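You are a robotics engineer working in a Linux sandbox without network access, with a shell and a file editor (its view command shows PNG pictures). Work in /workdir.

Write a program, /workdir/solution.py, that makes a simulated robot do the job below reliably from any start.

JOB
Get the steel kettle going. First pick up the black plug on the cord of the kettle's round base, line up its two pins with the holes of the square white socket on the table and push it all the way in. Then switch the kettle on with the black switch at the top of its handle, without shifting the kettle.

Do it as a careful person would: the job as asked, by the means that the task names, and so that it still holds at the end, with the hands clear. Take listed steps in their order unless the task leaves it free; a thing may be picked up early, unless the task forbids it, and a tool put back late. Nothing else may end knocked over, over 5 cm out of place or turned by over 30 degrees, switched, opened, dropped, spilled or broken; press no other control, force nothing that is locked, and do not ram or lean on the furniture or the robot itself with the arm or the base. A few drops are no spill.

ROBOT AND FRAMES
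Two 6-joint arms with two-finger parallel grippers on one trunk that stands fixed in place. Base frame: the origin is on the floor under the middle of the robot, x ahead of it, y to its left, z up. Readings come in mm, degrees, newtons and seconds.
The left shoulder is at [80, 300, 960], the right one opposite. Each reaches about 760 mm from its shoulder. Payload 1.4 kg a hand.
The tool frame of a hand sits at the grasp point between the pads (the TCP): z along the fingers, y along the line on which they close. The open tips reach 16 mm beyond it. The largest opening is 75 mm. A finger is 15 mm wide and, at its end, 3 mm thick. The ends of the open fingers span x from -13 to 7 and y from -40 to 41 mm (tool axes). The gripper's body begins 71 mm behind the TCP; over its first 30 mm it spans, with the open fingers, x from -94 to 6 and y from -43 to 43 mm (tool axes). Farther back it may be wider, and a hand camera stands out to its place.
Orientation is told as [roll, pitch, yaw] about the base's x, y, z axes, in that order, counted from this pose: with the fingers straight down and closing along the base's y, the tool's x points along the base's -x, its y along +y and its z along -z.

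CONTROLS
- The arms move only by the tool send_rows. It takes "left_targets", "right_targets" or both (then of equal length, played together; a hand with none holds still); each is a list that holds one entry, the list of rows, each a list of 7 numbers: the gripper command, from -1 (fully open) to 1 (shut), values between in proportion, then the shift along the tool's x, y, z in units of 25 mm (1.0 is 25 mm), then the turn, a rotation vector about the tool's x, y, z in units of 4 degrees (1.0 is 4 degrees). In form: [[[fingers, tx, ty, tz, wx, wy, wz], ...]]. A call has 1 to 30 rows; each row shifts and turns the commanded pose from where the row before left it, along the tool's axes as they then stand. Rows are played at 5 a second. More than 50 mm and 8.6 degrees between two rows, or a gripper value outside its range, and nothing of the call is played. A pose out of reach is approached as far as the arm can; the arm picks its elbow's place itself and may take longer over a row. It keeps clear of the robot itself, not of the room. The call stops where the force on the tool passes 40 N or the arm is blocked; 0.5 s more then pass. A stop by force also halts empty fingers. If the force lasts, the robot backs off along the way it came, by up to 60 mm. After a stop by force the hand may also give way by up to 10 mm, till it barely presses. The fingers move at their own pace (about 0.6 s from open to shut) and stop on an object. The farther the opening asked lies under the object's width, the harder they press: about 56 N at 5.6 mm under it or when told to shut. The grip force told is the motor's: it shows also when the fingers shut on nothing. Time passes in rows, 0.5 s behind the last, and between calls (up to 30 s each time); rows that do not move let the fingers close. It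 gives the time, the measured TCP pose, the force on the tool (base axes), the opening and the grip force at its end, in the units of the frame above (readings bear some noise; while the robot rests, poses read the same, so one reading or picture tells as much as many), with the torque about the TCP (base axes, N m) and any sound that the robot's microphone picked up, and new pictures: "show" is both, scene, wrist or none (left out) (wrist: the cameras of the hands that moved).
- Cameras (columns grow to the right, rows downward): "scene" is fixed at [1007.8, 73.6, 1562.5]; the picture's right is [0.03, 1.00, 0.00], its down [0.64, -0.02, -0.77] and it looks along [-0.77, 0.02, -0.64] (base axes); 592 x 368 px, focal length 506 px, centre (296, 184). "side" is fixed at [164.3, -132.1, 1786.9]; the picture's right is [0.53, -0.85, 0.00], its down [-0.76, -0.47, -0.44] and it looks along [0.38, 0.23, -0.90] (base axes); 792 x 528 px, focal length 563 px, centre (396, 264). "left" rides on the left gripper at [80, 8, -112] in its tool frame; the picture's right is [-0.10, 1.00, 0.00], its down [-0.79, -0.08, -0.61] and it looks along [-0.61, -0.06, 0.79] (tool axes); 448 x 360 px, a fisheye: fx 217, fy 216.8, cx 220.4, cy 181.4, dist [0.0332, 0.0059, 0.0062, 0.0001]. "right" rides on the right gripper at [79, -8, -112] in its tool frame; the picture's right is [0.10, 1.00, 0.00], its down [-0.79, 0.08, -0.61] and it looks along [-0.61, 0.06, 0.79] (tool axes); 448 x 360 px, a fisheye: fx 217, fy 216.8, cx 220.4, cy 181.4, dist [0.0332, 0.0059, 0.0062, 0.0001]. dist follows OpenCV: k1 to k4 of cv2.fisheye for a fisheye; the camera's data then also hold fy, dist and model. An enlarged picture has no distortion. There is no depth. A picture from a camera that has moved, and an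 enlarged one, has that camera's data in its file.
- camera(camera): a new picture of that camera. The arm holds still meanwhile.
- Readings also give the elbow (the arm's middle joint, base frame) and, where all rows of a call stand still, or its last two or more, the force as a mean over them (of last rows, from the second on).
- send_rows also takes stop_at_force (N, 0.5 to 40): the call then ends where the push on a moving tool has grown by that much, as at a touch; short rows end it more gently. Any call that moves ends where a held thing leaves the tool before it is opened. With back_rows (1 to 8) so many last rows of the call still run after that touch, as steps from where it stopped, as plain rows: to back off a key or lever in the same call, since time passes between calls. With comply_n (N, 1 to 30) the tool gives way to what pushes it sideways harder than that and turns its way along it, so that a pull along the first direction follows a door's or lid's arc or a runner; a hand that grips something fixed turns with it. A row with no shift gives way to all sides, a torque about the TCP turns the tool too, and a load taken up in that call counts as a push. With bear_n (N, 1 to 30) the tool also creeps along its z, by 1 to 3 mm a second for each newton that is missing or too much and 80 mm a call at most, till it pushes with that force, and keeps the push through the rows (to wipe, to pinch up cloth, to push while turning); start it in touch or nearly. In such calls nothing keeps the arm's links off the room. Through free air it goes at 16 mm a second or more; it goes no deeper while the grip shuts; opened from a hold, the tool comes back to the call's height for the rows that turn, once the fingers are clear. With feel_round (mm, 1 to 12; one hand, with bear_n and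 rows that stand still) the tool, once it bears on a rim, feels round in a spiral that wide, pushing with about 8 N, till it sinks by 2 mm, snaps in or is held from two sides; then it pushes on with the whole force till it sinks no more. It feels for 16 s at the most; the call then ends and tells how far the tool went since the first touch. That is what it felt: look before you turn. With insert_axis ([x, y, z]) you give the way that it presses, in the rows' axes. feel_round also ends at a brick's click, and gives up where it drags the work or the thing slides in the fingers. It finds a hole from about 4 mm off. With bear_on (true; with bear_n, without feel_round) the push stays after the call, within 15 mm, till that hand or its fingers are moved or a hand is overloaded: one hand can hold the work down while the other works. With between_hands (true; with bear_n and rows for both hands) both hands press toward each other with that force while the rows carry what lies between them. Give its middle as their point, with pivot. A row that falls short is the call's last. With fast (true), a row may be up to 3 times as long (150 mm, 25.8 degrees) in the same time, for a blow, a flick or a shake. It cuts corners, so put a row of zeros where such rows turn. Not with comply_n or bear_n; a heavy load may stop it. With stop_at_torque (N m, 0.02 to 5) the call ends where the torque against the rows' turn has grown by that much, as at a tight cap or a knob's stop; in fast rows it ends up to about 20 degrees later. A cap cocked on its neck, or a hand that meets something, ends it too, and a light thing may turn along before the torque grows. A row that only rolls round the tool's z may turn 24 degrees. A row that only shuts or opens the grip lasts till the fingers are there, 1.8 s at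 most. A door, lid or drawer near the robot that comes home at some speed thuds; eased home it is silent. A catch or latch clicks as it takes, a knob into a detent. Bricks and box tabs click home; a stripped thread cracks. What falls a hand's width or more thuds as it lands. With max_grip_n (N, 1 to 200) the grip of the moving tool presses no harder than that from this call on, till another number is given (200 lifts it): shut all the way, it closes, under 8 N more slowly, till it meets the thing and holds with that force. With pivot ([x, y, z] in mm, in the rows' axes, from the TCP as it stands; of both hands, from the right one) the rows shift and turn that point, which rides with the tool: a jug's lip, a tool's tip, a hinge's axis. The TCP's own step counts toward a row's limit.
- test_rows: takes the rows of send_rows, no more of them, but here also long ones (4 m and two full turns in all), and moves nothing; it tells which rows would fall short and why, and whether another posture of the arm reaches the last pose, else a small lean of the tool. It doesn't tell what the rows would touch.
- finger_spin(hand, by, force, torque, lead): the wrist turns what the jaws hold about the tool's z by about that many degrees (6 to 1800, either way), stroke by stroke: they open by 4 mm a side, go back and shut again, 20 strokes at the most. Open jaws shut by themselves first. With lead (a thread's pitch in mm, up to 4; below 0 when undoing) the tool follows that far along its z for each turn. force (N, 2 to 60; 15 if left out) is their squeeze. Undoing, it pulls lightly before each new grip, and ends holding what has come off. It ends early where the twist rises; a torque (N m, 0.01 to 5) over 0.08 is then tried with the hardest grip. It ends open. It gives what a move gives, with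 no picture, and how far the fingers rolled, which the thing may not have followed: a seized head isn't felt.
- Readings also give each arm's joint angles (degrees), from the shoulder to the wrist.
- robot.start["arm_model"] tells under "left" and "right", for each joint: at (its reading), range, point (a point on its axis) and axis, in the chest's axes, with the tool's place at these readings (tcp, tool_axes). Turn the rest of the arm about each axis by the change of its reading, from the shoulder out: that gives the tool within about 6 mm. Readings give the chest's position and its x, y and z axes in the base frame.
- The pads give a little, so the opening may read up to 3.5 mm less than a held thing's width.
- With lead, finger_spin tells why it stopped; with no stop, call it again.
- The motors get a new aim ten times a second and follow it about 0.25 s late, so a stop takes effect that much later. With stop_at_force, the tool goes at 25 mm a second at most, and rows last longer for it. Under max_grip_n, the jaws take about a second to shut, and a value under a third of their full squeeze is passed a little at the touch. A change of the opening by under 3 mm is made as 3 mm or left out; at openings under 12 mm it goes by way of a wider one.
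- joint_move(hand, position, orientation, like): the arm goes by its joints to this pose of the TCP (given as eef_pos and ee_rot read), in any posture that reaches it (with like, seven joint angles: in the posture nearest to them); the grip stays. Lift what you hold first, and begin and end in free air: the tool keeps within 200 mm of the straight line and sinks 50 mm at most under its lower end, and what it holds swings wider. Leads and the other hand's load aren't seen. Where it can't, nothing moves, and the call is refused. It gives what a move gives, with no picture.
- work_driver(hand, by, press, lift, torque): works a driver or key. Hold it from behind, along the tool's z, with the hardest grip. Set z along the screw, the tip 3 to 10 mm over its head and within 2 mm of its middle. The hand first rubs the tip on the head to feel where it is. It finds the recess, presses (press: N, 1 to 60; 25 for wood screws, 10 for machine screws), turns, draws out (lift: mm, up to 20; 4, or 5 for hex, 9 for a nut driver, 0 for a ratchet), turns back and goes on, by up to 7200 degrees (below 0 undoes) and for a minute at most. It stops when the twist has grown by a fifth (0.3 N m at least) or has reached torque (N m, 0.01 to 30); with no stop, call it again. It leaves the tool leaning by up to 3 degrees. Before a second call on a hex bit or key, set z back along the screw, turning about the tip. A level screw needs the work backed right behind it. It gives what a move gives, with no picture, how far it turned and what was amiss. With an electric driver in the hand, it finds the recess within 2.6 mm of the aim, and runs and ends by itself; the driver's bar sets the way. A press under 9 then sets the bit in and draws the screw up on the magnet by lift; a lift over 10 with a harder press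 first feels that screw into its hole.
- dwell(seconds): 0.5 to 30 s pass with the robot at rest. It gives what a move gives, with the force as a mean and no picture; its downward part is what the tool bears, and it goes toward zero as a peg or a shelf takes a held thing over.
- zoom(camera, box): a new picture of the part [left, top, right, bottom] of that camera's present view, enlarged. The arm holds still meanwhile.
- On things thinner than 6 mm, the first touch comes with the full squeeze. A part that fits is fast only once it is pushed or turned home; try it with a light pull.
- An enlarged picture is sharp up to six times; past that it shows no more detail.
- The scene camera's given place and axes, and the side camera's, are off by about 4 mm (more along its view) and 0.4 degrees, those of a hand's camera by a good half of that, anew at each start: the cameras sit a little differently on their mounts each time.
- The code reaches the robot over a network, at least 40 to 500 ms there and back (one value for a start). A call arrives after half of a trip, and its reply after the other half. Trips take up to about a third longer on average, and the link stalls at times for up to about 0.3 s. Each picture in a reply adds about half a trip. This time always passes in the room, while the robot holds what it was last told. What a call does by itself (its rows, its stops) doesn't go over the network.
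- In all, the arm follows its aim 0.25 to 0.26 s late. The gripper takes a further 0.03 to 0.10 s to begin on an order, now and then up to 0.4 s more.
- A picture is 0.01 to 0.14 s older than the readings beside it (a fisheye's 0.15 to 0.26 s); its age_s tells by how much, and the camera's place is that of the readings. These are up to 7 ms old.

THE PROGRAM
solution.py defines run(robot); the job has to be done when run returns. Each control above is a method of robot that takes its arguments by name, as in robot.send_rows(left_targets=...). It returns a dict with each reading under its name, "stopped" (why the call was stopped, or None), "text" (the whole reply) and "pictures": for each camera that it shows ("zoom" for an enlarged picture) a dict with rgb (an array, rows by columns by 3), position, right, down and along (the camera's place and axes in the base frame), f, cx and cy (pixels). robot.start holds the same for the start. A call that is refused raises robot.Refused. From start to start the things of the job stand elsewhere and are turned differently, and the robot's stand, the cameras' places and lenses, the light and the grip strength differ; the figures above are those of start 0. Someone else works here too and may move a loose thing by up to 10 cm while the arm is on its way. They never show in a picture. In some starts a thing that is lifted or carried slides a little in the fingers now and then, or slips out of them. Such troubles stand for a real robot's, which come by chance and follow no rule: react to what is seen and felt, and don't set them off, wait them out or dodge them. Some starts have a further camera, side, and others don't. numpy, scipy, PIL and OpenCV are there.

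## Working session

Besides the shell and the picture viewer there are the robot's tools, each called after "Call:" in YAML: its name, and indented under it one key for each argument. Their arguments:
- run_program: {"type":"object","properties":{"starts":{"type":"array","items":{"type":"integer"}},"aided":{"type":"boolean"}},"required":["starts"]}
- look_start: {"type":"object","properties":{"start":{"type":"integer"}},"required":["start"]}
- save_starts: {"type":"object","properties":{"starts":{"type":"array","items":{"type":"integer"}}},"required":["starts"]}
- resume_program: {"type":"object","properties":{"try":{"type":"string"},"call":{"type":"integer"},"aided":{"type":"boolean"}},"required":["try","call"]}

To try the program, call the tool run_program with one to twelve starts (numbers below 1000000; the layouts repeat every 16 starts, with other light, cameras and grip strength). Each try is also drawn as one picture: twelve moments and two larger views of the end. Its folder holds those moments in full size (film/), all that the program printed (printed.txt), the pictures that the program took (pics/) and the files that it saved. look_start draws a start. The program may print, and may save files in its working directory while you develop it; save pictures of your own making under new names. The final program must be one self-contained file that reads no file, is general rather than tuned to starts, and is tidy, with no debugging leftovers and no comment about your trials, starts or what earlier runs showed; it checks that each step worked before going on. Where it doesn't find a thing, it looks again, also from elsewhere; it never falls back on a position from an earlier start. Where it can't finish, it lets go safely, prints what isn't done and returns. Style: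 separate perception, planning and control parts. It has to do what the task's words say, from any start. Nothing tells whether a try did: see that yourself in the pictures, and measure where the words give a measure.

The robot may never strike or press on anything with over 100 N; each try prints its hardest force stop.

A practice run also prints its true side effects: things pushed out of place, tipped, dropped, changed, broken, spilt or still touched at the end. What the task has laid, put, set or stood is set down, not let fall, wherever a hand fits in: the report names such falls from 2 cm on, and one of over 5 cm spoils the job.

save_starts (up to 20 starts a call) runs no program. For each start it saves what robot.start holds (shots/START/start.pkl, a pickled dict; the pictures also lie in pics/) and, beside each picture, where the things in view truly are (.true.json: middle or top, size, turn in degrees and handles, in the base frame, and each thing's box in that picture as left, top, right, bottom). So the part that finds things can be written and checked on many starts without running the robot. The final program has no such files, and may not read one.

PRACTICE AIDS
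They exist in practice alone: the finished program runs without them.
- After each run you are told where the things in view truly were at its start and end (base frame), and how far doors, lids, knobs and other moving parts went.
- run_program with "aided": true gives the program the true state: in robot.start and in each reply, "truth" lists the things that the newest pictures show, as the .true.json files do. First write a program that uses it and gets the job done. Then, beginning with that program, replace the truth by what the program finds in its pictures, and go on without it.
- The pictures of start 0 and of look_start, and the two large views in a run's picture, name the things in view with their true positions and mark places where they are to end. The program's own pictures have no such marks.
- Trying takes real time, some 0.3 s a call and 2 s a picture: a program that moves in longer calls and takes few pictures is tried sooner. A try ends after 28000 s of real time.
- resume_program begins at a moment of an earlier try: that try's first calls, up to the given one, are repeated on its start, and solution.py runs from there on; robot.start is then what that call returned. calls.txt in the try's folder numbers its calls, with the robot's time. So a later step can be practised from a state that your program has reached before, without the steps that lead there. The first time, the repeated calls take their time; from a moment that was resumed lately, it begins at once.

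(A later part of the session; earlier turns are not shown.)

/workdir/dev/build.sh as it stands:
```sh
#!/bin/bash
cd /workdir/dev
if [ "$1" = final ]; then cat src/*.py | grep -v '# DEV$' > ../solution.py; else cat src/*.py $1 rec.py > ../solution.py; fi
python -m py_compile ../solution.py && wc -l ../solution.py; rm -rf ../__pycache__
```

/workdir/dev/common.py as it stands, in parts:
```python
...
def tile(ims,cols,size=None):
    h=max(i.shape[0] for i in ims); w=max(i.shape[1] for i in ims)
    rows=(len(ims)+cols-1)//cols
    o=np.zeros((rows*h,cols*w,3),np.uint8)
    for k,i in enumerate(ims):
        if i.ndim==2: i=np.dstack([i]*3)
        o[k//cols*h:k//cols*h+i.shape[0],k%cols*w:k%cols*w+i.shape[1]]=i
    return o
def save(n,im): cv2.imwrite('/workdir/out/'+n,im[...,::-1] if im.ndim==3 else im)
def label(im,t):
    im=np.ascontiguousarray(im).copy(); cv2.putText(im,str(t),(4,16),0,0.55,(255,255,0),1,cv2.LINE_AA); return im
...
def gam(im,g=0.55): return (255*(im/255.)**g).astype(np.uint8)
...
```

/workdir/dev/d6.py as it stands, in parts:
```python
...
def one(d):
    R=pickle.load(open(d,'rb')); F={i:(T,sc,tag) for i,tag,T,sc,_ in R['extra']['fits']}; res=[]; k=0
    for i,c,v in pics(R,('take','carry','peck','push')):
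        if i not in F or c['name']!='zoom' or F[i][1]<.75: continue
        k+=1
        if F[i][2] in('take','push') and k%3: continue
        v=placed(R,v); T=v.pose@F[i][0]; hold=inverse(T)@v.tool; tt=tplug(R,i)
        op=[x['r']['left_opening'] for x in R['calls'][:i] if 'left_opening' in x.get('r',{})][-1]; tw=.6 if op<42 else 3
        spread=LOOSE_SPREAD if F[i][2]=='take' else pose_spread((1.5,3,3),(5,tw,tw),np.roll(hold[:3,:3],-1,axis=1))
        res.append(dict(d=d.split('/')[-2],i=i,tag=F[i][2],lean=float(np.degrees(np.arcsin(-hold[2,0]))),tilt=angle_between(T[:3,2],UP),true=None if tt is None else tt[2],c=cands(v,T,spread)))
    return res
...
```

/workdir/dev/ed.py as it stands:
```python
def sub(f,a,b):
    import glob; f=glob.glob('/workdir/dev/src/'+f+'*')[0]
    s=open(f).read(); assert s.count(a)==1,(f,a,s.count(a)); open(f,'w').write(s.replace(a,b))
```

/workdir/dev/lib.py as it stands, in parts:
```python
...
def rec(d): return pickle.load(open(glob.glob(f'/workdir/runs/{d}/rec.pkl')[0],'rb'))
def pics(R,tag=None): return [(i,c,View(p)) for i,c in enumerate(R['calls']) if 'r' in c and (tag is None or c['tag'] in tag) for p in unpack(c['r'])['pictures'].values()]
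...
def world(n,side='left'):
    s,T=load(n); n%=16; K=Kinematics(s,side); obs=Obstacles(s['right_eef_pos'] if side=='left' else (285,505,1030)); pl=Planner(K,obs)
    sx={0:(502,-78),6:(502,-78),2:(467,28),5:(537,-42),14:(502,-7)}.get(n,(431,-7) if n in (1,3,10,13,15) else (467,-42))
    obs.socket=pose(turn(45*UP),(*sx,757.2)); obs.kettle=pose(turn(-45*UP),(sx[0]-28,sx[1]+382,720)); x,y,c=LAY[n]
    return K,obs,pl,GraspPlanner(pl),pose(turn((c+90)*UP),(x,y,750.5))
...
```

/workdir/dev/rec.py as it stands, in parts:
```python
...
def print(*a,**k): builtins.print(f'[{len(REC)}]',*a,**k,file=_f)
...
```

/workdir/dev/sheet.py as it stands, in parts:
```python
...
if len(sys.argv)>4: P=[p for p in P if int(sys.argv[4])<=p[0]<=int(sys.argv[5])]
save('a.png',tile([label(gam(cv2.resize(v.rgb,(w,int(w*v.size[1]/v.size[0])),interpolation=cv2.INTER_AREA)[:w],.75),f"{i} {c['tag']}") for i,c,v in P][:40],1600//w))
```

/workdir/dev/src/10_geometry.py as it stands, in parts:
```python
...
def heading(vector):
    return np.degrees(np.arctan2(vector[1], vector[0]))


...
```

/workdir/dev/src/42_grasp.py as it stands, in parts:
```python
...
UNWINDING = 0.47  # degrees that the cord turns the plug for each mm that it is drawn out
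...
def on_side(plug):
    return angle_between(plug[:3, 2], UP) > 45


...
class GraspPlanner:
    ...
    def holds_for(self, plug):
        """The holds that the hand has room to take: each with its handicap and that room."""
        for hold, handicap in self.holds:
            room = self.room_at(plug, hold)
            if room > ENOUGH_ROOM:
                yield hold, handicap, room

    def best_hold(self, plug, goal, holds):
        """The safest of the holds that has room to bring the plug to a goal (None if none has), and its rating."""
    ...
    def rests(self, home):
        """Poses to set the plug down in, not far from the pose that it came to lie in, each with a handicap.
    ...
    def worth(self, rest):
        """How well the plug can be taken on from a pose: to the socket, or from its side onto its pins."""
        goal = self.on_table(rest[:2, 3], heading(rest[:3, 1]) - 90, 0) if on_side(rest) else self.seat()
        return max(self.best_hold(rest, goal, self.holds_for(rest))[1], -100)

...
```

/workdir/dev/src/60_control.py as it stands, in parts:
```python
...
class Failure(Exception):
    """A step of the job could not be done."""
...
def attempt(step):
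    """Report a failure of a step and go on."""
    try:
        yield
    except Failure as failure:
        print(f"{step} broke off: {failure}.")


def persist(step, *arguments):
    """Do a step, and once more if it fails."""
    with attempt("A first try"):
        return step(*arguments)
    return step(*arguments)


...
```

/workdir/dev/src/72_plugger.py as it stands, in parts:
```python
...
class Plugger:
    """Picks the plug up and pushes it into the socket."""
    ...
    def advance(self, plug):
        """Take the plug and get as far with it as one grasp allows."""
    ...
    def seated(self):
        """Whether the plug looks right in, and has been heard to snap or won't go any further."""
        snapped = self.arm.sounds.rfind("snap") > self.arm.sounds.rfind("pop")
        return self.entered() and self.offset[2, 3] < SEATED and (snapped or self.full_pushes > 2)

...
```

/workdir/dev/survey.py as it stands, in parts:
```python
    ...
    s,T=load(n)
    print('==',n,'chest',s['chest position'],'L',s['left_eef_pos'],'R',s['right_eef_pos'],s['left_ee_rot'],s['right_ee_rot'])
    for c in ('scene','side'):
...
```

```bash
cd /workdir/dev && cat src/28_plug.py; cat rec.py; cat lib.py; cat ly2.py; cat ed.py
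```

```text
# ---- The plug. Its frame: origin in the body's middle, x along the pins' line, pins down, cord toward -y.

PLUG_HALF = np.array([18.0, 20.0, 12.0])
PIN_LENGTH = 19.0
STANDING = PLUG_HALF[2] + PIN_LENGTH  # the height of the plug's middle when it stands on its pins
PIN_TIPS = HOLES - STANDING * UP
PLUG_BODY = rounded_box(PLUG_HALF - 0.2, 6.1)  # blur eats a little into a dark thing's outline
PLUG_SLEEVE = np.r_[circle(5.4, 16, -20), circle(5.4, 16, -34)][:, [0, 2, 1]] + 2.4 * UP
PLUG_SHELL = [PLUG_BODY, PLUG_SLEEVE]
WHOLE_PLUG = PLUG_SHELL + [tip + np.r_[circle(2.3, 8), circle(2.3, 8, PIN_LENGTH)] for tip in PIN_TIPS]
GOOD_FIT, SURE_FIT, CLEAR_FIT = 0.75, 0.8, 0.85  # shares of the outline that lie on edges


def plug_turns(step, rolls, pitches):
    angles = list(itertools.product(rolls, pitches, range(0, 360, step)))
    return Rotation.from_euler("yxz", angles, degrees=True).as_matrix()


UPRIGHT = plug_turns(10, [0], [0])
TIPPED = plug_turns(15, range(-80, 90, 20), range(-60, 61, 20))  # the shell looks alike upside down


def silhouette_scores(edges, T, shifts):
    """How well the plug's silhouette lies on edges, for the pose T moved by each of the shifts."""
    view = edges.view
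    points, normals = outline(view, T, PLUG_SHELL, 3 * view.scale(T[:3, 3]))
    return edges.support(view.project(apply(T, points) + shifts[:, None]), normals).mean(1)


def blackness(view, places):
    """1 where the view is dark and hardly tinted round a place, falling to 0 where it isn't."""
    tones = np.median(sample(view.tones(2), view.project(places[..., None, :] + circle(8, 8))), axis=-2)
    bright, tint = tones[..., 0], np.linalg.norm(tones[..., 1:], axis=-1)
    return np.clip((190 - bright) / 40, 0, 1) * np.clip((0.6 - tint / bright) / 0.2, 0, 1)


def spot_plugs(view, cells, reach, turns):
    """For each cell and turn, the pose within a level reach that looks most like the plug: poses and scores."""
    scale = view.scale(cells.mean(0))
    edges, shifts = Edges(view, 0.7 * scale, 0.65 * scale, faint=0.04), level_grid(reach, 2)
    poses, best = [], []
    for cell, black in zip(cells, blackness(view, cells[:, None] + shifts)):
        for rotation in turns:
            scores = silhouette_scores(edges, pose(rotation, cell), shifts) * black
            poses.append(pose(rotation, cell + shifts[scores.argmax()]))
            best.append(scores.max())
    return np.array(poses), np.array(best)


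def pose_spread(shifts, turns, axes=np.eye(3)):
    """How far a pose may be off along and about some axes: one motion vector for each."""
    return np.kron(np.eye(2), axes.T) * np.r_[shifts, turns][:, None]


class PlugFitter:
    """Fits the plug's silhouette in one enlarged view.

    Only sharp edges count: grain, shadows and highlights are soft.
    """

    def __init__(self, view, near, parts):
        self.view, self.scale, self.parts = view, view.scale(near), parts
        self.tones = view.tones(max(0.22 * self.scale, 0.8))
        self.random = np.random.default_rng(0)

    def strips(self, T, reach):
        """Across each outline point: the offsets (mm), how edge-like each is, and the point's shift with the pose."""
        view, scale = self.view, self.scale
        points, normals = outline(view, T, self.parts, 1.6 * scale)
        pixels = view.project(apply(T, points))
        along = normals[:, ::-1] * (scale, -scale)
        rows = [profiles(self.tones, pixels + t * along, normals, reach * scale) for t in np.linspace(-1.5, 1.5, 5)]
        values = np.mean([row[1] for row in rows], axis=0)
        slope = 2 * scale * np.gradient(values, axis=1)
        slope -= ndimage.median_filter(slope, (1, int(5 * scale) | 1, 1), mode="mirror")
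        steps = np.linalg.norm(slope, axis=-1) / values[..., :1].mean(1)
        strongest = ndimage.maximum_filter1d(steps, int(3 * scale) | 1, axis=1)
        edginess = steps ** 2 / (strongest ** 2 + 0.04 ** 2) * view.shows(pixels, 3)[:, None]
        moves = [((view.project(apply(T @ motion(0.01 * e), points)) - pixels) * normals).sum(1) for e in np.eye(6)]
        return rows[0][0] / scale, edginess, np.array(moves) / (0.01 * scale)

    def fit(self, guess, spread):
        """The best pose within about a spread of a guess, and the share of its outline on edges."""
        mean, shape = np.zeros(6), np.eye(6)
        for reach, blurs in ((7, (0.9, 0.8, 0.7, 0.5)), (3, (0.5, 0.35, 0.25)), (2, (0.15, 0.1, 0.1))):
            centre = mean
            offsets, edginess, moves = self.strips(guess @ motion(centre @ spread), reach)
            step, moves = offsets[1] - offsets[0], spread @ moves
            for blur in blurs:
                widened = ndimage.maximum_filter1d(edginess, int(blur / step) | 1)
                table = ndimage.gaussian_filter1d(widened, blur / step)
                table[:, [0, -1]] = 0
                trials = self.random.multivariate_normal(mean, shape, 800)
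                at = np.clip(np.rint(((trials - centre) @ moves - offsets[0]) / step), 0, len(offsets) - 1).astype(int)
                scores = table[np.arange(len(table)), at].mean(1) - 0.002 * (trials ** 2).sum(1)
                best = trials[np.argsort(-scores)[:30]]
                mean, shape = best.mean(0), 1.5 * np.cov(best.T)
        T = guess @ motion(mean @ spread)
        return T, self.share(T) - 0.002 * (mean ** 2).sum()

    def share(self, T):
        offsets, edginess, _ = self.strips(T, 2)
        return edginess[:, np.abs(offsets) < 0.4].max(1).mean()

    def free_fit(self, guess):
        """The fit for a rough guess; its distance from the camera is least sure."""
        return self.fit(guess, pose_spread((2, 2, 6), (5, 5, 5), guess[:3, :3].T @ self.view.pose[:3, :3]))


def best_of(fits):
    return max(fits, key=lambda fit: fit[1])


def recognise_plug(view, place):
    """The pose that fits best for a plug near a place, standing or lying any way, and its score."""
    fitter = PlugFitter(view, place, WHOLE_PLUG)

    def likely(turns, count):
        poses, scores = spot_plugs(view, place[None], 20, turns)
        return poses[best_apart(poses[:, :3, :3].reshape(-1, 9), scores, 0.6, count)]

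    standing = best_of(map(fitter.free_fit, likely(UPRIGHT, 6)))
    if standing[1] > CLEAR_FIT:
        return standing
    fits = sorted(map(fitter.free_fit, likely(TIPPED, 30)), key=lambda fit: -fit[1])
    lying = best_of(fitter.free_fit(T @ pose(turn([0, roll, 0]))) for T, _ in fits[:6] for roll in (-12, 0, 12, 180))
    return lying if lying[1] > standing[1] + 0.03 else standing


def refit_plug(view, guesses, spread):
    """The fit for a plug near one of some poses, the likeliest first. It may have tipped about the spread's x.

    The pins are often hidden, so only the shell is fitted; they help to choose between tips that look alike.
    """
    shell, whole = (PlugFitter(view, guesses[0][:3, 3], parts) for parts in (PLUG_SHELL, WHOLE_PLUG))
    rated = []
    for guess in guesses:
        for angle in (-16, -8, 0, 8, 16):
            T, score = shell.fit(guess @ motion(angle * unit(spread[3])), spread)
            rated.append(((T, score), score + whole.share(T) - 0.004 * angle_between(T[:3, 2], guess[:3, 2])))
        fit, _ = best_of(rated)
        if fit[1] > CLEAR_FIT:
            break
    return fit


def fit_entered_plug(view, seat):
    """The fit for a plug whose pins are some way into the holes; seat is its pose when right in."""
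    fitter, spread = PlugFitter(view, seat[:3, 3], PLUG_SHELL), pose_spread((0.5, 0.5, 2.5), (2, 2, 1.5))
    return best_of(fitter.fit(seat @ pose(position=proud * UP), spread) for proud in (0, 4, 9, 14))


# ---- dev recorder
import builtins, pickle, traceback, time as _time
np.set_printoptions(suppress=True,linewidth=200,precision=2)
_f=open('log.txt','w',buffering=1); REC=[]; TAG=['']
def print(*a,**k): builtins.print(f'[{len(REC)}]',*a,**k,file=_f)
def _pack(r):
    r=dict(r); r['pictures']={c:dict(p,rgb=cv2.imencode('.png',p['rgb'])[1]) for c,p in (r.get('pictures') or {}).items()}; return r
class Recorder:
    def __init__(s,robot): s._r=robot; s.start=robot.start; s.Refused=robot.Refused
    def __getattr__(s,name):
        def call(**kw):
            who=[f.name for f in traceback.extract_stack()[-7:-1]]
            try: r=getattr(s._r,name)(**kw)
            except s.Refused as e:
                REC.append(dict(name=name,kw=kw,refused=str(e),who=who,tag=TAG[0])); print('REFUSED',name,e); raise
            REC.append(dict(name=name,kw=kw,r=_pack(r),who=who,tag=TAG[0]))
            extra=[l for l in r['text'].splitlines() if not l.startswith(('left_','right_','time_s','chest','taken')) and 'it has an f' not in l and 'joints allow' not in l]
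            if r['stopped'] or extra: print('NOTE',r['stopped'],extra)
            return r
        return call
_run=run; EXTRA={}
def run(robot):
    t=_time.process_time()
    try: _run(Recorder(robot))
    except Exception: print(traceback.format_exc()); raise
    finally:
        print('cpu',_time.process_time()-t); pickle.dump(dict(start=_pack(robot.start),calls=REC,extra=EXTRA),open('rec.pkl','wb'))
def truth(name):
    for c in REC[::-1]:
        if c.get('r',{}).get('pictures'):
            for t in c['r'].get('truth') or []:
                if t['name']==name: return {k:t[k] for k in ('centre','yaw','tilt','now') if k in t}
            return ''
def show(tag,view,T,score,guess=None):
    EXTRA.setdefault('fits',[]).append((len(REC)-1,TAG[0],inverse(view.pose)@T,score,view.pose))
    e=Rotation.from_matrix(T[:3,:3]).as_euler('xyz',degrees=True)
    print('  ',tag,round(score,2),T[:3,3],e,'' if guess is None else motion_vector(inverse(guess)@T).round(1),truth('kettle base plug') or '')
import glob
from common import *
for _f in sorted(glob.glob('/workdir/dev/src/*.py')): exec(compile(open(_f).read(),_f,'exec'))
np.set_printoptions(suppress=True,linewidth=200,precision=2)
def unpack(r): return dict(r,pictures={c:dict(p,rgb=cv2.imdecode(p['rgb'],1)) for c,p in r['pictures'].items()})
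def rec(d): return pickle.load(open(glob.glob(f'/workdir/runs/{d}/rec.pkl')[0],'rb'))
def pics(R,tag=None): return [(i,c,View(p)) for i,c in enumerate(R['calls']) if 'r' in c and (tag is None or c['tag'] in tag) for p in unpack(c['r'])['pictures'].values()]
def small(im,s): return cv2.resize(im,None,fx=s,fy=s,interpolation=cv2.INTER_AREA)
def placed(R,v):
    K=Kinematics(R['start'],'left'); s=unpack(R['start']); a=Arm.__new__(Arm); a.side='left'; a.kinematics=K; a.sounds=''; a.read(s)
    rm=inverse(K.tool(a.joints))@View(s['pictures']['left']).pose
    v.joints=K.joints(v.pose@inverse(rm),-5); v.tool=K.tool(v.joints+R['extra']['offsets']); v.pose=v.tool@R['extra']['mount']; return v
def draw(v,T,parts=None,crop=None,size=400,extra=None,g=.6):
    parts=parts or WHOLE_PLUG; c=v.project(T[:3,3]); h=(crop or 45)*v.scale(T[:3,3]); k=size/(2*h)
    M=np.array([[k,0,-(c[0]-h)*k+(k-1)/2],[0,k,-(c[1]-h)*k+(k-1)/2]]); im=gam(cv2.warpAffine(v.rgb,M,(size,size),flags=cv2.INTER_CUBIC),g)
    p=outline(v,T,parts,2*v.scale(T[:3,3]))[0]; p=np.r_[p,PIN_TIPS if extra is None else extra]
    for u in (v.project(apply(T,p))-c+h)*k: cv2.circle(im,tuple(int(x) for x in np.round((u-.5)*16)),12,(255,255,0),-1,cv2.LINE_AA,4)
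    return im
def true_plug(R,i):
    for c in R['calls'][i::-1]+[dict(r=R['start'])]:
        for t in c.get('r',{}).get('truth',[]):
            if t['name']=='kettle base plug' and c['r']['pictures']: return R['extra']['E']@pose(turn(t['yaw']*UP),np.array(t['centre'])+9.7*UP)
def reg(v,G,search=True):
    "re-express view in the socket's frame"
    M=measure_socket(v,G) if search else None
    if M is None:
        best=[]
        for d in (itertools.product((-16,0,16),repeat=2) if search else [(0,0)]):
            T,sh=fit_socket(v,shifted(G,v.pose[:3,:2]@d),(12,8,8,4,4,2,1,1)); T,sh=fit_socket(v,T,(4,2,1,1,.7)); best.append((sh,T))
        sh,M=max(best,key=lambda b:b[0])
    else: sh=1
    v.pose=inverse(M)@v.pose; return M,sh
def track(R):
    s=unpack(R['start']); K=Kinematics(s,'left'); a=Arm.__new__(Arm); a.side='left'; a.kinematics=K; a.sounds=''; a.read(s); T=K.tool(a.joints); L=[]
    for i,c in enumerate(R['calls']):
        if 'left_targets' in c['kw'] and 'r' in c:
            for row in c['kw']['left_targets'][0]: T=T@motion(np.array(row[1:])*(25,25,25,4,4,4))
            a.read(c['r'])
            if c['r']['stopped']: T=K.tool(a.joints)
            L.append((i,c['tag'],K.joints(T),a.joints.copy()))
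    return K,L
def plot(series,w=900,h=200,title=''):
    im=np.full((h,w,3),255,np.uint8); A=np.concatenate(series); lo,hi=A.min(),A.max()+1e-9
    for s,col in zip(series,((255,0,0),(0,0,255),(0,160,0),(0,0,0),(200,0,200))):
        p=np.c_[np.linspace(8,w-8,len(s)),h-8-(np.array(s)-lo)/(hi-lo)*(h-26)].astype(np.int32); cv2.polylines(im,[p],False,col,1,cv2.LINE_AA)
        for q in p: cv2.circle(im,tuple(map(int,q)),2,col,-1)
    cv2.putText(im,f'{title} {lo:.2f}..{hi:.2f}',(4,12),0,.4,(0,0,0)); im[-1]=0; im[:,-1]=0; return im
def runs(pat): return [(d.split('/')[-1],rec(d.split('/')[-1])) for d in sorted(glob.glob('/workdir/runs/'+pat))]
def zooms(R,*tags): return [placed(R,v) for i,c,v in pics(R,tags) if c['name']=='zoom' and c['kw']['camera']=='left']
LAY=[(430,157,-58),(284,132,-164),(422,160,-129),(282,186,-26),(357,206,-65),(391,183,11),(425,-21,-7),(415,187,139),(325,227,93),(362,243,-123),(336,227,-176),(368,229,-107),(402,48,43),(293,193,119),(394,184,-20),(326,87,-45)]
def world(n,side='left'):
    s,T=load(n); n%=16; K=Kinematics(s,side); obs=Obstacles(s['right_eef_pos'] if side=='left' else (285,505,1030)); pl=Planner(K,obs)
    sx={0:(502,-78),6:(502,-78),2:(467,28),5:(537,-42),14:(502,-7)}.get(n,(431,-7) if n in (1,3,10,13,15) else (467,-42))
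    obs.socket=pose(turn(45*UP),(*sx,757.2)); obs.kettle=pose(turn(-45*UP),(sx[0]-28,sx[1]+382,720)); x,y,c=LAY[n]
    return K,obs,pl,GraspPlanner(pl),pose(turn((c+90)*UP),(x,y,750.5))
def tplug(R,i):
    "true plug (centre in the calibrated frame, yaw, tilt) in call i"
    so=[t for t in R['start']['truth'] if t['name']=='socket'][0]; S=R['extra']['S']; a=(heading(S[:3,0])-45+90)%180-90
    E=pose(turn(a*UP),S[:3,3])@pose(position=-np.r_[so['centre'][:2],757.2])
    for t in R['calls'][i]['r'].get('truth') or []:
        if t['name']=='kettle base plug': return apply(E,t['centre']),t.get('yaw',0),t.get('tilt',0)
def dataset(pat,tags,wide):
    out=[]
    for d,R in runs(pat):
        for i,c,v in pics(R,tags):
            if c['name']!='zoom': continue
            v=placed(R,v); t=tplug(R,i); prev=R['calls'][i-1]['name']
            if (c['tag']=='tile' and prev!='zoom')!=wide: continue
            if t is not None and not v.shows(v.project(t[0]),v.size[0]*(.1 if wide else .3)): t=None
            out.append((d[9:],i,v,t,R['extra']['S'][2,3]-37.2))
    return out
from lib import *
import sys,time
from multiprocessing import Pool
def case(a):
    n,roll,dh,p=a; K,obs,pl,gp,H=world(n); c=LAY[n][2]+dh
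    P=pose(turn((c+90)*UP)@turn([0,roll,0]),(*(H[:2,3] if p is None else p),738)); t=time.time(); o=''; home=P
    for step in range(5):
        g=gp.choose(P,home)
        if g is None: o+='x' if list(gp.holds_for(P)) else 'X'; break
        if g.rest is None: o+='D'; break
        tilt=angle_between(g.rest[:3,2],UP); P=g.rest; r,_,y=Rotation.from_matrix(P[:3,:3]).as_euler('yxz',degrees=True)
        o+='u' if tilt<35 else 'm'
        P=pose(turn(y*UP)@turn([0,0 if tilt<35 else 90*np.sign(r),0]),(*P[:2,3],751 if tilt<35 else 738))
        if tilt>=35: home=P
    return a,o,time.time()-t
if __name__=='__main__':
    cases=[(n,roll,dh,None) for n in range(16) for roll in (90,-90) for dh in eval(sys.argv[1])]
    with Pool(2) as p: res=p.map(case,cases,1)
    for n in range(16): print(n,*[o for a,o,t in res if a[0]==n],end=' | ')
    print('\nok',np.mean([o.endswith('D') for a,o,t in res]).round(2),'time',np.mean([t for a,o,t in res]).round(1),max(t for a,o,t in res))
def sub(f,a,b):
    import glob; f=glob.glob('/workdir/dev/src/'+f+'*')[0]
    s=open(f).read(); assert s.count(a)==1,(f,a,s.count(a)); open(f,'w').write(s.replace(a,b))
```

```bash
cd /workdir/dev && cat common.py | head -40; cat > t.py <<'E'
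from lib import *
R=rec('038_*')
P=pics(R)
ims=[]
for i,c,v in P:
    if c['tag'] in('carry',) or (c['tag']=='tile' and len(ims)<12):
        im=gam(cv2.resize(v.rgb,(400,400)),.6); cv2.putText(im,f"{i} {c['tag']}",(5,15),0,.5,(255,255,0)); ims.append(im)
    if len(ims)>=8: break
cv2.imwrite('/workdir/out/a.png',np.vstack([np.hstack(ims[:4]),np.hstack(ims[4:8])])[...,::-1])
for i in range(49,62):
    c=R['calls'][i]; r=c['r']
    print(i,c['name'],c['who'][-4:],r.get('left_eef_pos'),r.get('left_ee_rot'),r.get('left_opening'),r.get('left_force'),r.get('heard'))
E
python t.py
```

```text
import pickle, json, glob, numpy as np, cv2
def load(n):
    s=pickle.load(open(f'/workdir/shots/{n}/start.pkl','rb'))
    T={}
    for f in glob.glob(f'/workdir/shots/{n}/pics/*.true.json'):
        cam=f.split('_')[-1].split('.')[0]
        for t in json.load(open(f))['things']:
            d=T.setdefault(t['name'],dict(t)); d.setdefault('boxes',{})
            if 'box' in t: d['boxes'][cam]=t['box']
    return s,T
def tile(ims,cols,size=None):
    h=max(i.shape[0] for i in ims); w=max(i.shape[1] for i in ims)
    rows=(len(ims)+cols-1)//cols
    o=np.zeros((rows*h,cols*w,3),np.uint8)
    for k,i in enumerate(ims):
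        if i.ndim==2: i=np.dstack([i]*3)
        o[k//cols*h:k//cols*h+i.shape[0],k%cols*w:k%cols*w+i.shape[1]]=i
    return o
def save(n,im): cv2.imwrite('/workdir/out/'+n,im[...,::-1] if im.ndim==3 else im)
def label(im,t):
    im=np.ascontiguousarray(im).copy(); cv2.putText(im,str(t),(4,16),0,0.55,(255,255,0),1,cv2.LINE_AA); return im
def rd(p): return cv2.imread(p)[...,::-1].copy()
def gam(im,g=0.55): return (255*(im/255.)**g).astype(np.uint8)
def pic(p):
    d=json.load(open(p.replace('.png','.json'))); d={k:(np.array(v) if isinstance(v,list) else v) for k,v in d.items()}; d['rgb']=rd(p); return d
49 send_rows ['carry', 'follow', 'play', 'call'] [356.6, 204.3, 830.2] [-5.7, -2.5, -40.4] 39.3 [-6.2, 2.9, -0.6] None
50 send_rows ['carry', 'follow', 'play', 'call'] [364.9, 197.5, 827.7] [-3.9, 20.4, -42.5] 39.3 [-4.2, 2.6, -0.4] None
51 zoom ['check_hold', 'refit', 'close_up', 'call'] None None None None None
52 send_rows ['move', 'follow', 'play', 'call'] [362.0, 199.5, 787.3] [-4.0, 24.9, -43.1] 39.3 [-3.2, 2.2, 1.2] None
53 send_rows ['move', 'follow', 'play', 'call'] [362.3, 199.5, 769.9] [-3.9, 24.8, -43.1] 39.3 [-5.4, 0.2, 3.6] None
54 send_rows ['relax', 'press', 'play', 'call'] [363.1, 199.2, 770.5] [-3.9, 24.7, -43.0] 39.3 [1.1, 0.2, -0.2] None
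55 send_rows ['relax', 'press', 'play', 'call'] [363.2, 199.3, 770.5] [-3.9, 24.7, -43.0] 39.3 [-1.6, 1.3, -0.8] None
56 send_rows ['relax', 'press', 'play', 'call'] [363.2, 199.3, 770.5] [-3.9, 24.7, -43.0] 39.3 [-2.2, 0.9, 0.1] None
57 send_rows ['release', 'set_opening', 'play', 'call'] [363.1, 199.4, 770.5] [-3.9, 24.7, -43.0] 44.3 [-0.6, -0.2, 0.4] None
58 send_rows ['release', 'set_opening', 'play', 'call'] [363.2, 199.5, 770.5] [-3.8, 24.7, -43.0] 65.2 [-0.6, -0.9, -0.7] None
59 send_rows ['back_off', 'follow', 'play', 'call'] [389.7, 178.5, 807.7] [-3.5, 25.1, -43.0] 65.4 [-5.2, 2.6, 0.9] None
60 send_rows ['go', 'follow', 'play', 'call'] [316.0, 217.6, 957.1] [-1.5, -6.7, -13.8] 65.4 [5.2, -2.9, 1.5] None
61 zoom ['spot_plug', 'close_ups', 'close_up', 'call'] None None None None None
```

View /workdir/out/a.png

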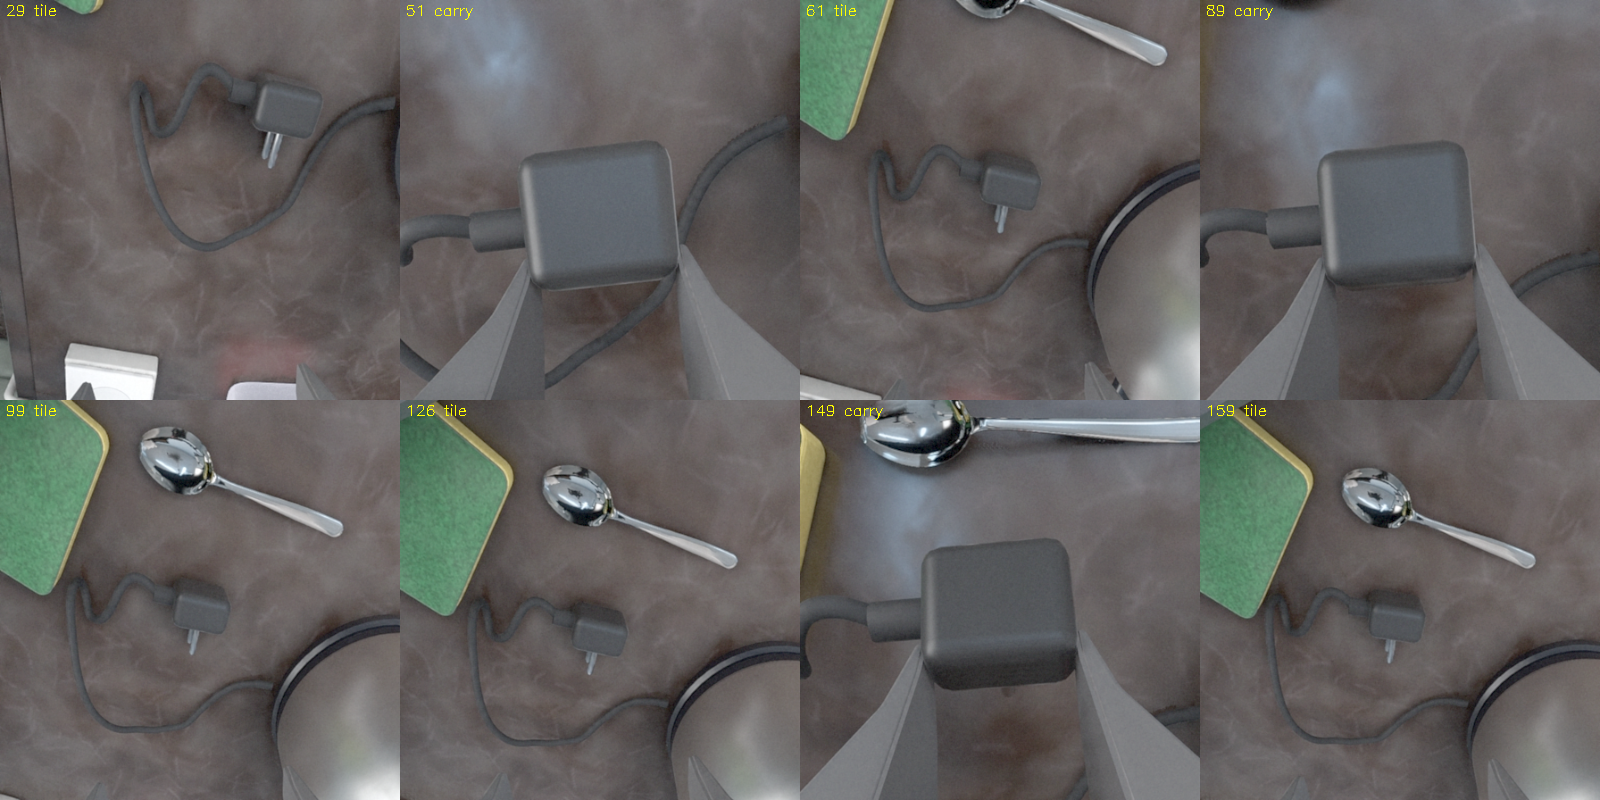

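```bash
cd /workdir/dev && cat > t.py <<'E'
from lib import *
R=rec('038_*')
K,obs,pl,gp,H=world(9)
K.offsets=R['extra']['offsets']
for k in (0,1):
    P,S,Kt=R['extra']['plans'][k]; obs.socket,obs.kettle=S,Kt
    holds=list(gp.holds_for(P)); print('plug',P[:3,3],Rotation.from_matrix(P[:3,:3]).as_euler('yxz',degrees=True),len(holds))
    for rest,h in gp.rests(P):
        hold,r=gp.best_hold(P,rest,holds)
        if hold is not None:
            e=Rotation.from_matrix(rest[:3,:3]).as_euler('yxz',degrees=True)
            w=gp.worth(rest)
            print(rest[:2,3].round(),'roll',round(e[0]),'cord',round(heading(-rest[:3,1])),'h',round(h),'r',round(r),'w',round(w),'=',round(r+w-h),hold[:3,1].round())
    break
E
python t.py
```

```text
plug [362.87 212.87 738.84] [-88.59  -5.67 -42.97] 15
[363. 213.] roll -89 cord -133 h 157 r -29 w -100 = -286 [-0.  0.  1.]
[363. 213.] roll -27 cord -133 h 14 r -39 w 13 = -39 [0. 1. 0.]
[363. 213.] roll -14 cord -133 h 4 r -39 w 13 = -29 [0. 1. 0.]
[376. 186.] roll -89 cord -147 h 158 r -29 w -100 = -287 [-0.  0.  1.]
[376. 186.] roll -27 cord -147 h 15 r -39 w 13 = -40 [0. 1. 0.]
[376. 186.] roll -14 cord -147 h 5 r -39 w 13 = -30 [0. 1. 0.]
[389. 159.] roll -89 cord -161 h 159 r -29 w -100 = -288 [-0.  0.  1.]
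[389. 159.] roll -27 cord -161 h 16 r -39 w 13 = -41 [0. 1. 0.]
[389. 159.] roll -14 cord -161 h 6 r -39 w 13 = -31 [0. 1. 0.]
[402. 132.] roll -89 cord -175 h 160 r -29 w -100 = -289 [-0.  0.  1.]
[402. 132.] roll -27 cord -175 h 17 r -39 w 13 = -42 [0. 1. 0.]
[402. 132.] roll -14 cord -175 h 7 r -39 w 13 = -32 [0. 1. 0.]
[415. 105.] roll -89 cord 171 h 161 r -29 w -100 = -290 [-0.  0.  1.]
[415. 105.] roll -27 cord 171 h 18 r -39 w 13 = -43 [0. 1. 0.]
[415. 105.] roll -14 cord 171 h 8 r -39 w 13 = -33 [0. 1. 0.]
[429.  78.] roll -89 cord 157 h 162 r -29 w -100 = -291 [-0.  0.  1.]
[429.  78.] roll -27 cord 157 h 19 r -35 w 13 = -41 [0. 1. 0.]
[429.  78.] roll -14 cord 157 h 9 r -39 w 13 = -34 [0. 1. 0.]
[383. 167.] roll -89 cord 137 h 227 r -29 w -100 = -356 [-0.  0.  1.]
[383. 167.] roll -27 cord 137 h 84 r -33 w -13 = -130 [0. 1. 0.]
[383. 167.] roll -14 cord 137 h 74 r -35 w 13 = -95 [0. 1. 0.]
[383. 167.] roll 0 cord 137 h 70 r -39 w 13 = -95 [0. 1. 0.]
[383. 167.] roll -89 cord 167 h 217 r -29 w -100 = -346 [-0.  0.  1.]
[383. 167.] roll -27 cord 167 h 74 r -33 w 6 = -101 [0. 1. 0.]
[383. 167.] roll -14 cord 167 h 64 r -35 w 13 = -85 [0. 1. 0.]
[383. 167.] roll 0 cord 167 h 60 r -39 w 13 = -85 [0. 1. 0.]
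[383. 167.] roll -89 cord -163 h 207 r -29 w -100 = -336 [-0.  0.  1.]
[383. 167.] roll -27 cord -163 h 64 r -39 w 13 = -89 [0. 1. 0.]
[383. 167.] roll -14 cord -163 h 54 r -39 w 13 = -79 [0. 1. 0.]
[383. 167.] roll -89 cord -133 h 197 r -29 w -100 = -326 [-0.  0.  1.]
[383. 167.] roll -27 cord -133 h 54 r -39 w 13 = -79 [0. 1. 0.]
[383. 167.] roll -89 cord -103 h 207 r -33 w -100 = -340 [0. 1. 0.]
[383. 167.] roll -27 cord -103 h 64 r -39 w 6 = -97 [0. 1. 0.]
[383. 167.] roll -89 cord -73 h 217 r -33 w -100 = -350 [0. 1. 0.]
[383. 167.] roll -27 cord -73 h 74 r -42 w -11 = -127 [0. 1. 0.]
[383. 167.] roll -89 cord -43 h 227 r -33 w -100 = -360 [0. 1. 0.]
[403. 121.] roll -89 cord 137 h 227 r -29 w -100 = -356 [-0.  0.  1.]
[403. 121.] roll -27 cord 137 h 84 r -33 w 12 = -105 [0. 1. 0.]
[403. 121.] roll -14 cord 137 h 74 r -35 w 13 = -95 [0. 1. 0.]
[403. 121.] roll 0 cord 137 h 70 r -39 w 13 = -95 [0. 1. 0.]
[403. 121.] roll -89 cord 167 h 217 r -29 w -100 = -346 [-0.  0.  1.]
[403. 121.] roll -27 cord 167 h 74 r -35 w 13 = -96 [0. 1. 0.]
[403. 121.] roll -14 cord 167 h 64 r -39 w 13 = -89 [0. 1. 0.]
[403. 121.] roll 0 cord 167 h 60 r -39 w 13 = -85 [0. 1. 0.]
[403. 121.] roll -89 cord -163 h 207 r -29 w -100 = -336 [-0.  0.  1.]
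[403. 121.] roll -27 cord -163 h 64 r -39 w 13 = -89 [0. 1. 0.]
[403. 121.] roll -89 cord -133 h 197 r -29 w -100 = -326 [-0.  0.  1.]
[403. 121.] roll -27 cord -133 h 54 r -44 w 13 = -84 [0. 1. 0.]
[403. 121.] roll -89 cord -103 h 207 r -33 w -100 = -340 [0. 1. 0.]
[403. 121.] roll -27 cord -103 h 64 r -44 w -2 = -109 [0. 1. 0.]
[403. 121.] roll -89 cord -73 h 217 r -33 w -100 = -350 [0. 1. 0.]
[403. 121.] roll -27 cord -73 h 74 r -39 w -11 = -124 [0. 1. 0.]
[403. 121.] roll -89 cord -43 h 227 r -33 w -100 = -360 [0. 1. 0.]
[403. 121.] roll -27 cord -43 h 84 r -39 w -100 = -223 [0. 1. 0.]
[363. 213.] roll -89 cord 152 h 217 r -29 w -100 = -346 [-0.  0.  1.]
[363. 213.] roll -27 cord 152 h 74 r -33 w -14 = -121 [0. 1. 0.]
[363. 213.] roll -14 cord 152 h 64 r -35 w -3 = -101 [0. 1. 0.]
[363. 213.] roll 0 cord 152 h 60 r -39 w 13 = -85 [0. 1. 0.]
```

```bash
cd /workdir/dev && cp -r src src_038 && python - <<'E'
from ed import sub
sub('42','''        moves = [(d * to_socket, np.clip(unwound, -UNWINDING * d, UNWINDING * d), d / 30) for d in range(0, 151, 30)]
''','''        best_draw = 120 if on_side(home) else 0
        moves = [(d * to_socket, np.clip(unwound, -UNWINDING * d, UNWINDING * d), abs(d - best_draw) / 30)
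                 for d in range(0, 151, 30)]
''')
E
cat >> x4.py <<'E'
def _few(self):
    plug = persist(self.locate)
    for _ in range(4):
        with attempt("Plugging in"):
            self.advance(plug)
        persist(self.let_go)
        plug = persist(self.locate)
        if self.seated():
            return
    raise Failure("the plug did not go in")
Plugger.plug_in=_few
E
./build.sh x4.py
```

```text
1860 ../solution.py
```

Call:
resume_program:
  try: "030_start858041"
  call: 83
  aided: true

```text
start 858041: the program ran to its end; ended at 1070 s after 236 calls; force stops 0; side effects: none; picture: runs/039_start858041/film.png
truly, at the start (base frame, mm): kettle base plug middle [362.0, 243.0, 741.0], turned -33.0 degrees; socket middle [467.0, -42.0, 746.0], turned -135.0 degrees; kettle switch middle [508.0, 270.0, 922.0], turned to -0.0 degrees (shut 0.0, open 12.0); kettle lid middle [440.0, 338.0, 923.0], turned to -0.0 degrees (shut 0.0, open 85.0); steel kettle middle [454.0, 324.0, 831.0], turned -45.0 degrees; teaspoon middle [253.0, 284.0, 727.0], turned -129.0 degrees; kettle base cord middle [355.0, 180.0, 749.0]; kettle base middle [438.0, 339.0, 733.0], turned -135.0 degrees; sponge middle [202.0, 159.0, 736.0]; small purple bottle cap middle [499.0, 506.0, 786.0], turned -135.0 degrees; small purple bottle middle [499.0, 506.0, 755.0], turned -135.0 degrees; small blue stapler arm middle [633.0, 273.0, 741.0], turned to -0.0 degrees (shut 0.0, open 13.0); small blue stapler middle [633.0, 272.0, 730.0], turned -100.0 degrees; sugar box lid middle [598.0, 81.0, 786.0], turned -127.0 degrees; sugar box middle [598.0, 81.0, 754.0], turned -127.0 degrees; black mesh pen cup middle [711.0, 194.0, 769.0], turned -135.0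 degrees
truly, at the end (base frame, mm): kettle base plug middle [374.0, 51.0, 738.0], turned -142.0 degrees; socket middle [467.0, -42.0, 746.0], turned -135.0 degrees; kettle switch middle [508.0, 270.0, 922.0], turned to -0.0 degrees (shut 0.0, open 12.0); kettle lid middle [441.0, 338.0, 923.0], turned to -0.0 degrees (shut 0.0, open 85.0); sponge middle [202.0, 159.0, 736.0]; kettle base cord middle [354.0, 131.0, 730.0]; teaspoon middle [253.0, 284.0, 727.0], turned -129.0 degrees; steel kettle middle [454.0, 324.0, 831.0], turned -45.0 degrees; kettle base middle [438.0, 339.0, 733.0], turned -135.0 degrees; sugar box lid middle [598.0, 81.0, 786.0], turned -127.0 degrees; sugar box middle [598.0, 81.0, 754.0], turned -127.0 degrees
truly, parts that move: kettle switch turns from 0 (shut) to 12 (open) degrees: -0 at the start, -0 to -0 on the way, -0 at the end; kettle lid turns from 0 (shut) to 85 (open) degrees: -0 at the start, -0 to -0 on the way, -0 at the end; small blue stapler arm turns from 0 (shut) to 13 (open) degrees: -0 at the start, -0 to -0 on the way, -0 at the end; steel stapler arm turns from 0 (shut) to 13 (open) degrees: -0 at the start, -0 to -0 on the way, -0 at the end
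```

```bash
cd /workdir/dev && python sm.py '039_*'; cat > t.py <<'E'
from lib import *
import sys
R=rec(sys.argv[1])
P=pics(R)
ims=[]
for i,c,v in P:
    if c['tag'] in('carry',) or (c['tag']=='tile' and len(ims)<12):
        im=gam(cv2.resize(v.rgb,(400,400)),.6); cv2.putText(im,f"{i} {c['tag']}",(5,15),0,.5,(255,255,0)); ims.append(im)
    if len(ims)>=8: break
save('a.png',tile(ims,4))
E
python t.py '039_*'
```

```text
039_start858041 | cal 5 | cal 8 | cand T v0.83 v0.83 | [40]G -90 lean -33 tilt 89 cord -133 | closing [0. 1. 0.] rest (array([416., 105., 754.]), 170, 14) from [363. 213. 738.] | held 39.1 | carried 170 | cand T v0.63 v0.57 v0.62 v0.62 v0.48 v0.47 T v0.68 v0.63 v0.6 T v0.69 v0.63 ..56 | [173]A first try broke off: a pose was out of reach. | cand T v0.53 v0.62 v0.65 v0.5 v0.57 T v0.7 v0.68 v0.73 v0.7 T v0.71 v0.63 ..30 | [234]Not done: the plug is not in the socket and the kettle is not switched on (a pose was out of reach). | cpu 527.080616756
```

View /workdir/out/a.png

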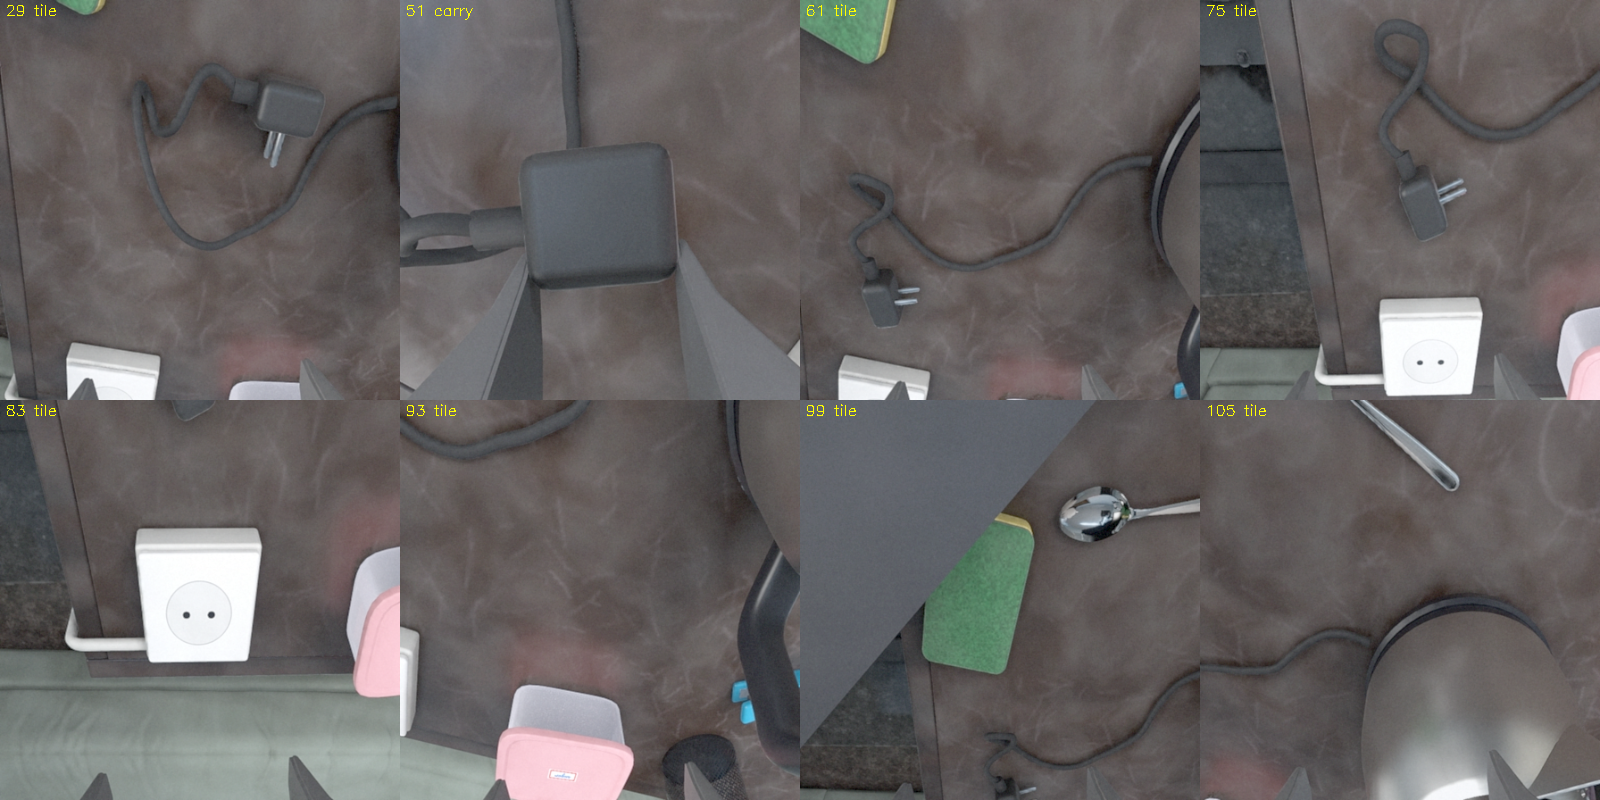

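```bash
cd /workdir/dev && grep -h NOTE ../runs/039_*/log.txt ../runs/038_*/log.txt | cut -c1-420; cat > t2.py <<'E'
from lib import *
for d in ('038_*','039_*'):
    R=rec(d)
    for i,c in enumerate(R['calls']):
        if 'r' in c and 'out of reach' in c['r']['text']:
            r=c['r']; print(d,i,c['who'][-5:-2],len(c['kw']['left_targets'][0]),r['left_eef_pos'],r['left_ee_rot'],r['left_joint angles'])
ims=[]
for d in ('037_start2009','037_start2007','037_start2004','037_start2012'):
    R=rec(d); ims.append(label(gam(cv2.resize(pics(R,('tile',))[0][2].rgb,(400,400)),.6),d))
save('a.png',tile(ims,4))
E
python t2.py; head -c 1500 ../runs/030_start858041/calls.txt | tail -5
```

```text
[1] NOTE stopped in row 1 (left hand): the force on the tool changed by as much as was asked; the commanded pose now lies on the row's line, as far along as the tool got ["stopped in row 1 (left hand): the force on the tool changed by as much as was asked; the commanded pose now lies on the row's line, as far along as the tool got"]
[173] NOTE None ["left hand out of reach, approached as far as the arm can: row 13 (row 13: the arm would meet the robot's body; short by 5.0 mm and 4.0 degrees)"]
[234] NOTE None ["left hand out of reach, approached as far as the arm can: row 3 (row 3: the arm would meet the robot's body; short by 8.0 mm and 1.0 degrees)"]
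[1] NOTE stopped in row 1 (left hand): the force on the tool changed by as much as was asked; the commanded pose now lies on the row's line, as far along as the tool got ["stopped in row 1 (left hand): the force on the tool changed by as much as was asked; the commanded pose now lies on the row's line, as far along as the tool got"]
[124] NOTE None ["left hand out of reach, approached as far as the arm can: row 2 (row 2: the arm would meet the robot's body; short by 5.0 mm and 0.0 degrees)"]
[306] NOTE None ["left hand out of reach, approached as far as the arm can: row 12 (row 12: the arm would meet the robot's body; short by 4.0 mm and 2.0 degrees)"]
[322] NOTE None ["left hand out of reach, approached as far as the arm can: row 15 (row 15: the arm would meet the robot's body; short by 18.0 mm and 6.0 degrees)"]
038_* 123 ['take', 'move', 'follow'] 6 [288.6, 247.1, 808.5] [-10.1, -30.0, -25.7] [2.1, -4.7, 0.0, 155.1, 5.5, 69.0, -21.8]
038_* 305 ['close_ups', 'go', 'follow'] 13 [163.3, 326.8, 949.4] [1.0, -11.8, 71.3] [-17.4, -38.5, 0.0, 135.9, 76.4, 100.1, 53.4]
038_* 321 ['take', 'go', 'follow'] 17 [294.5, 269.5, 834.0] [-18.2, -37.9, -17.9] [-11.3, -10.0, 0.0, 155.3, 9.2, 56.1, -27.6]
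039_* 172 ['close_ups', 'go', 'follow'] 17 [236.6, 353.4, 874.2] [-2.2, -9.2, 38.9] [-20.4, -14.7, 0.0, 141.1, 44.1, 90.8, 18.2]
039_* 233 ['close_ups', 'go', 'follow'] 7 [207.6, 286.5, 927.8] [-1.1, -6.2, -2.6] [3.8, -23.2, 0.0, 134.1, 63.0, 89.0, 1.1]
79 171.9 s send_rows
80 172.2 s zoom
81 174.9 s send_rows
82 175.2 s zoom
83 179.2 s send
```

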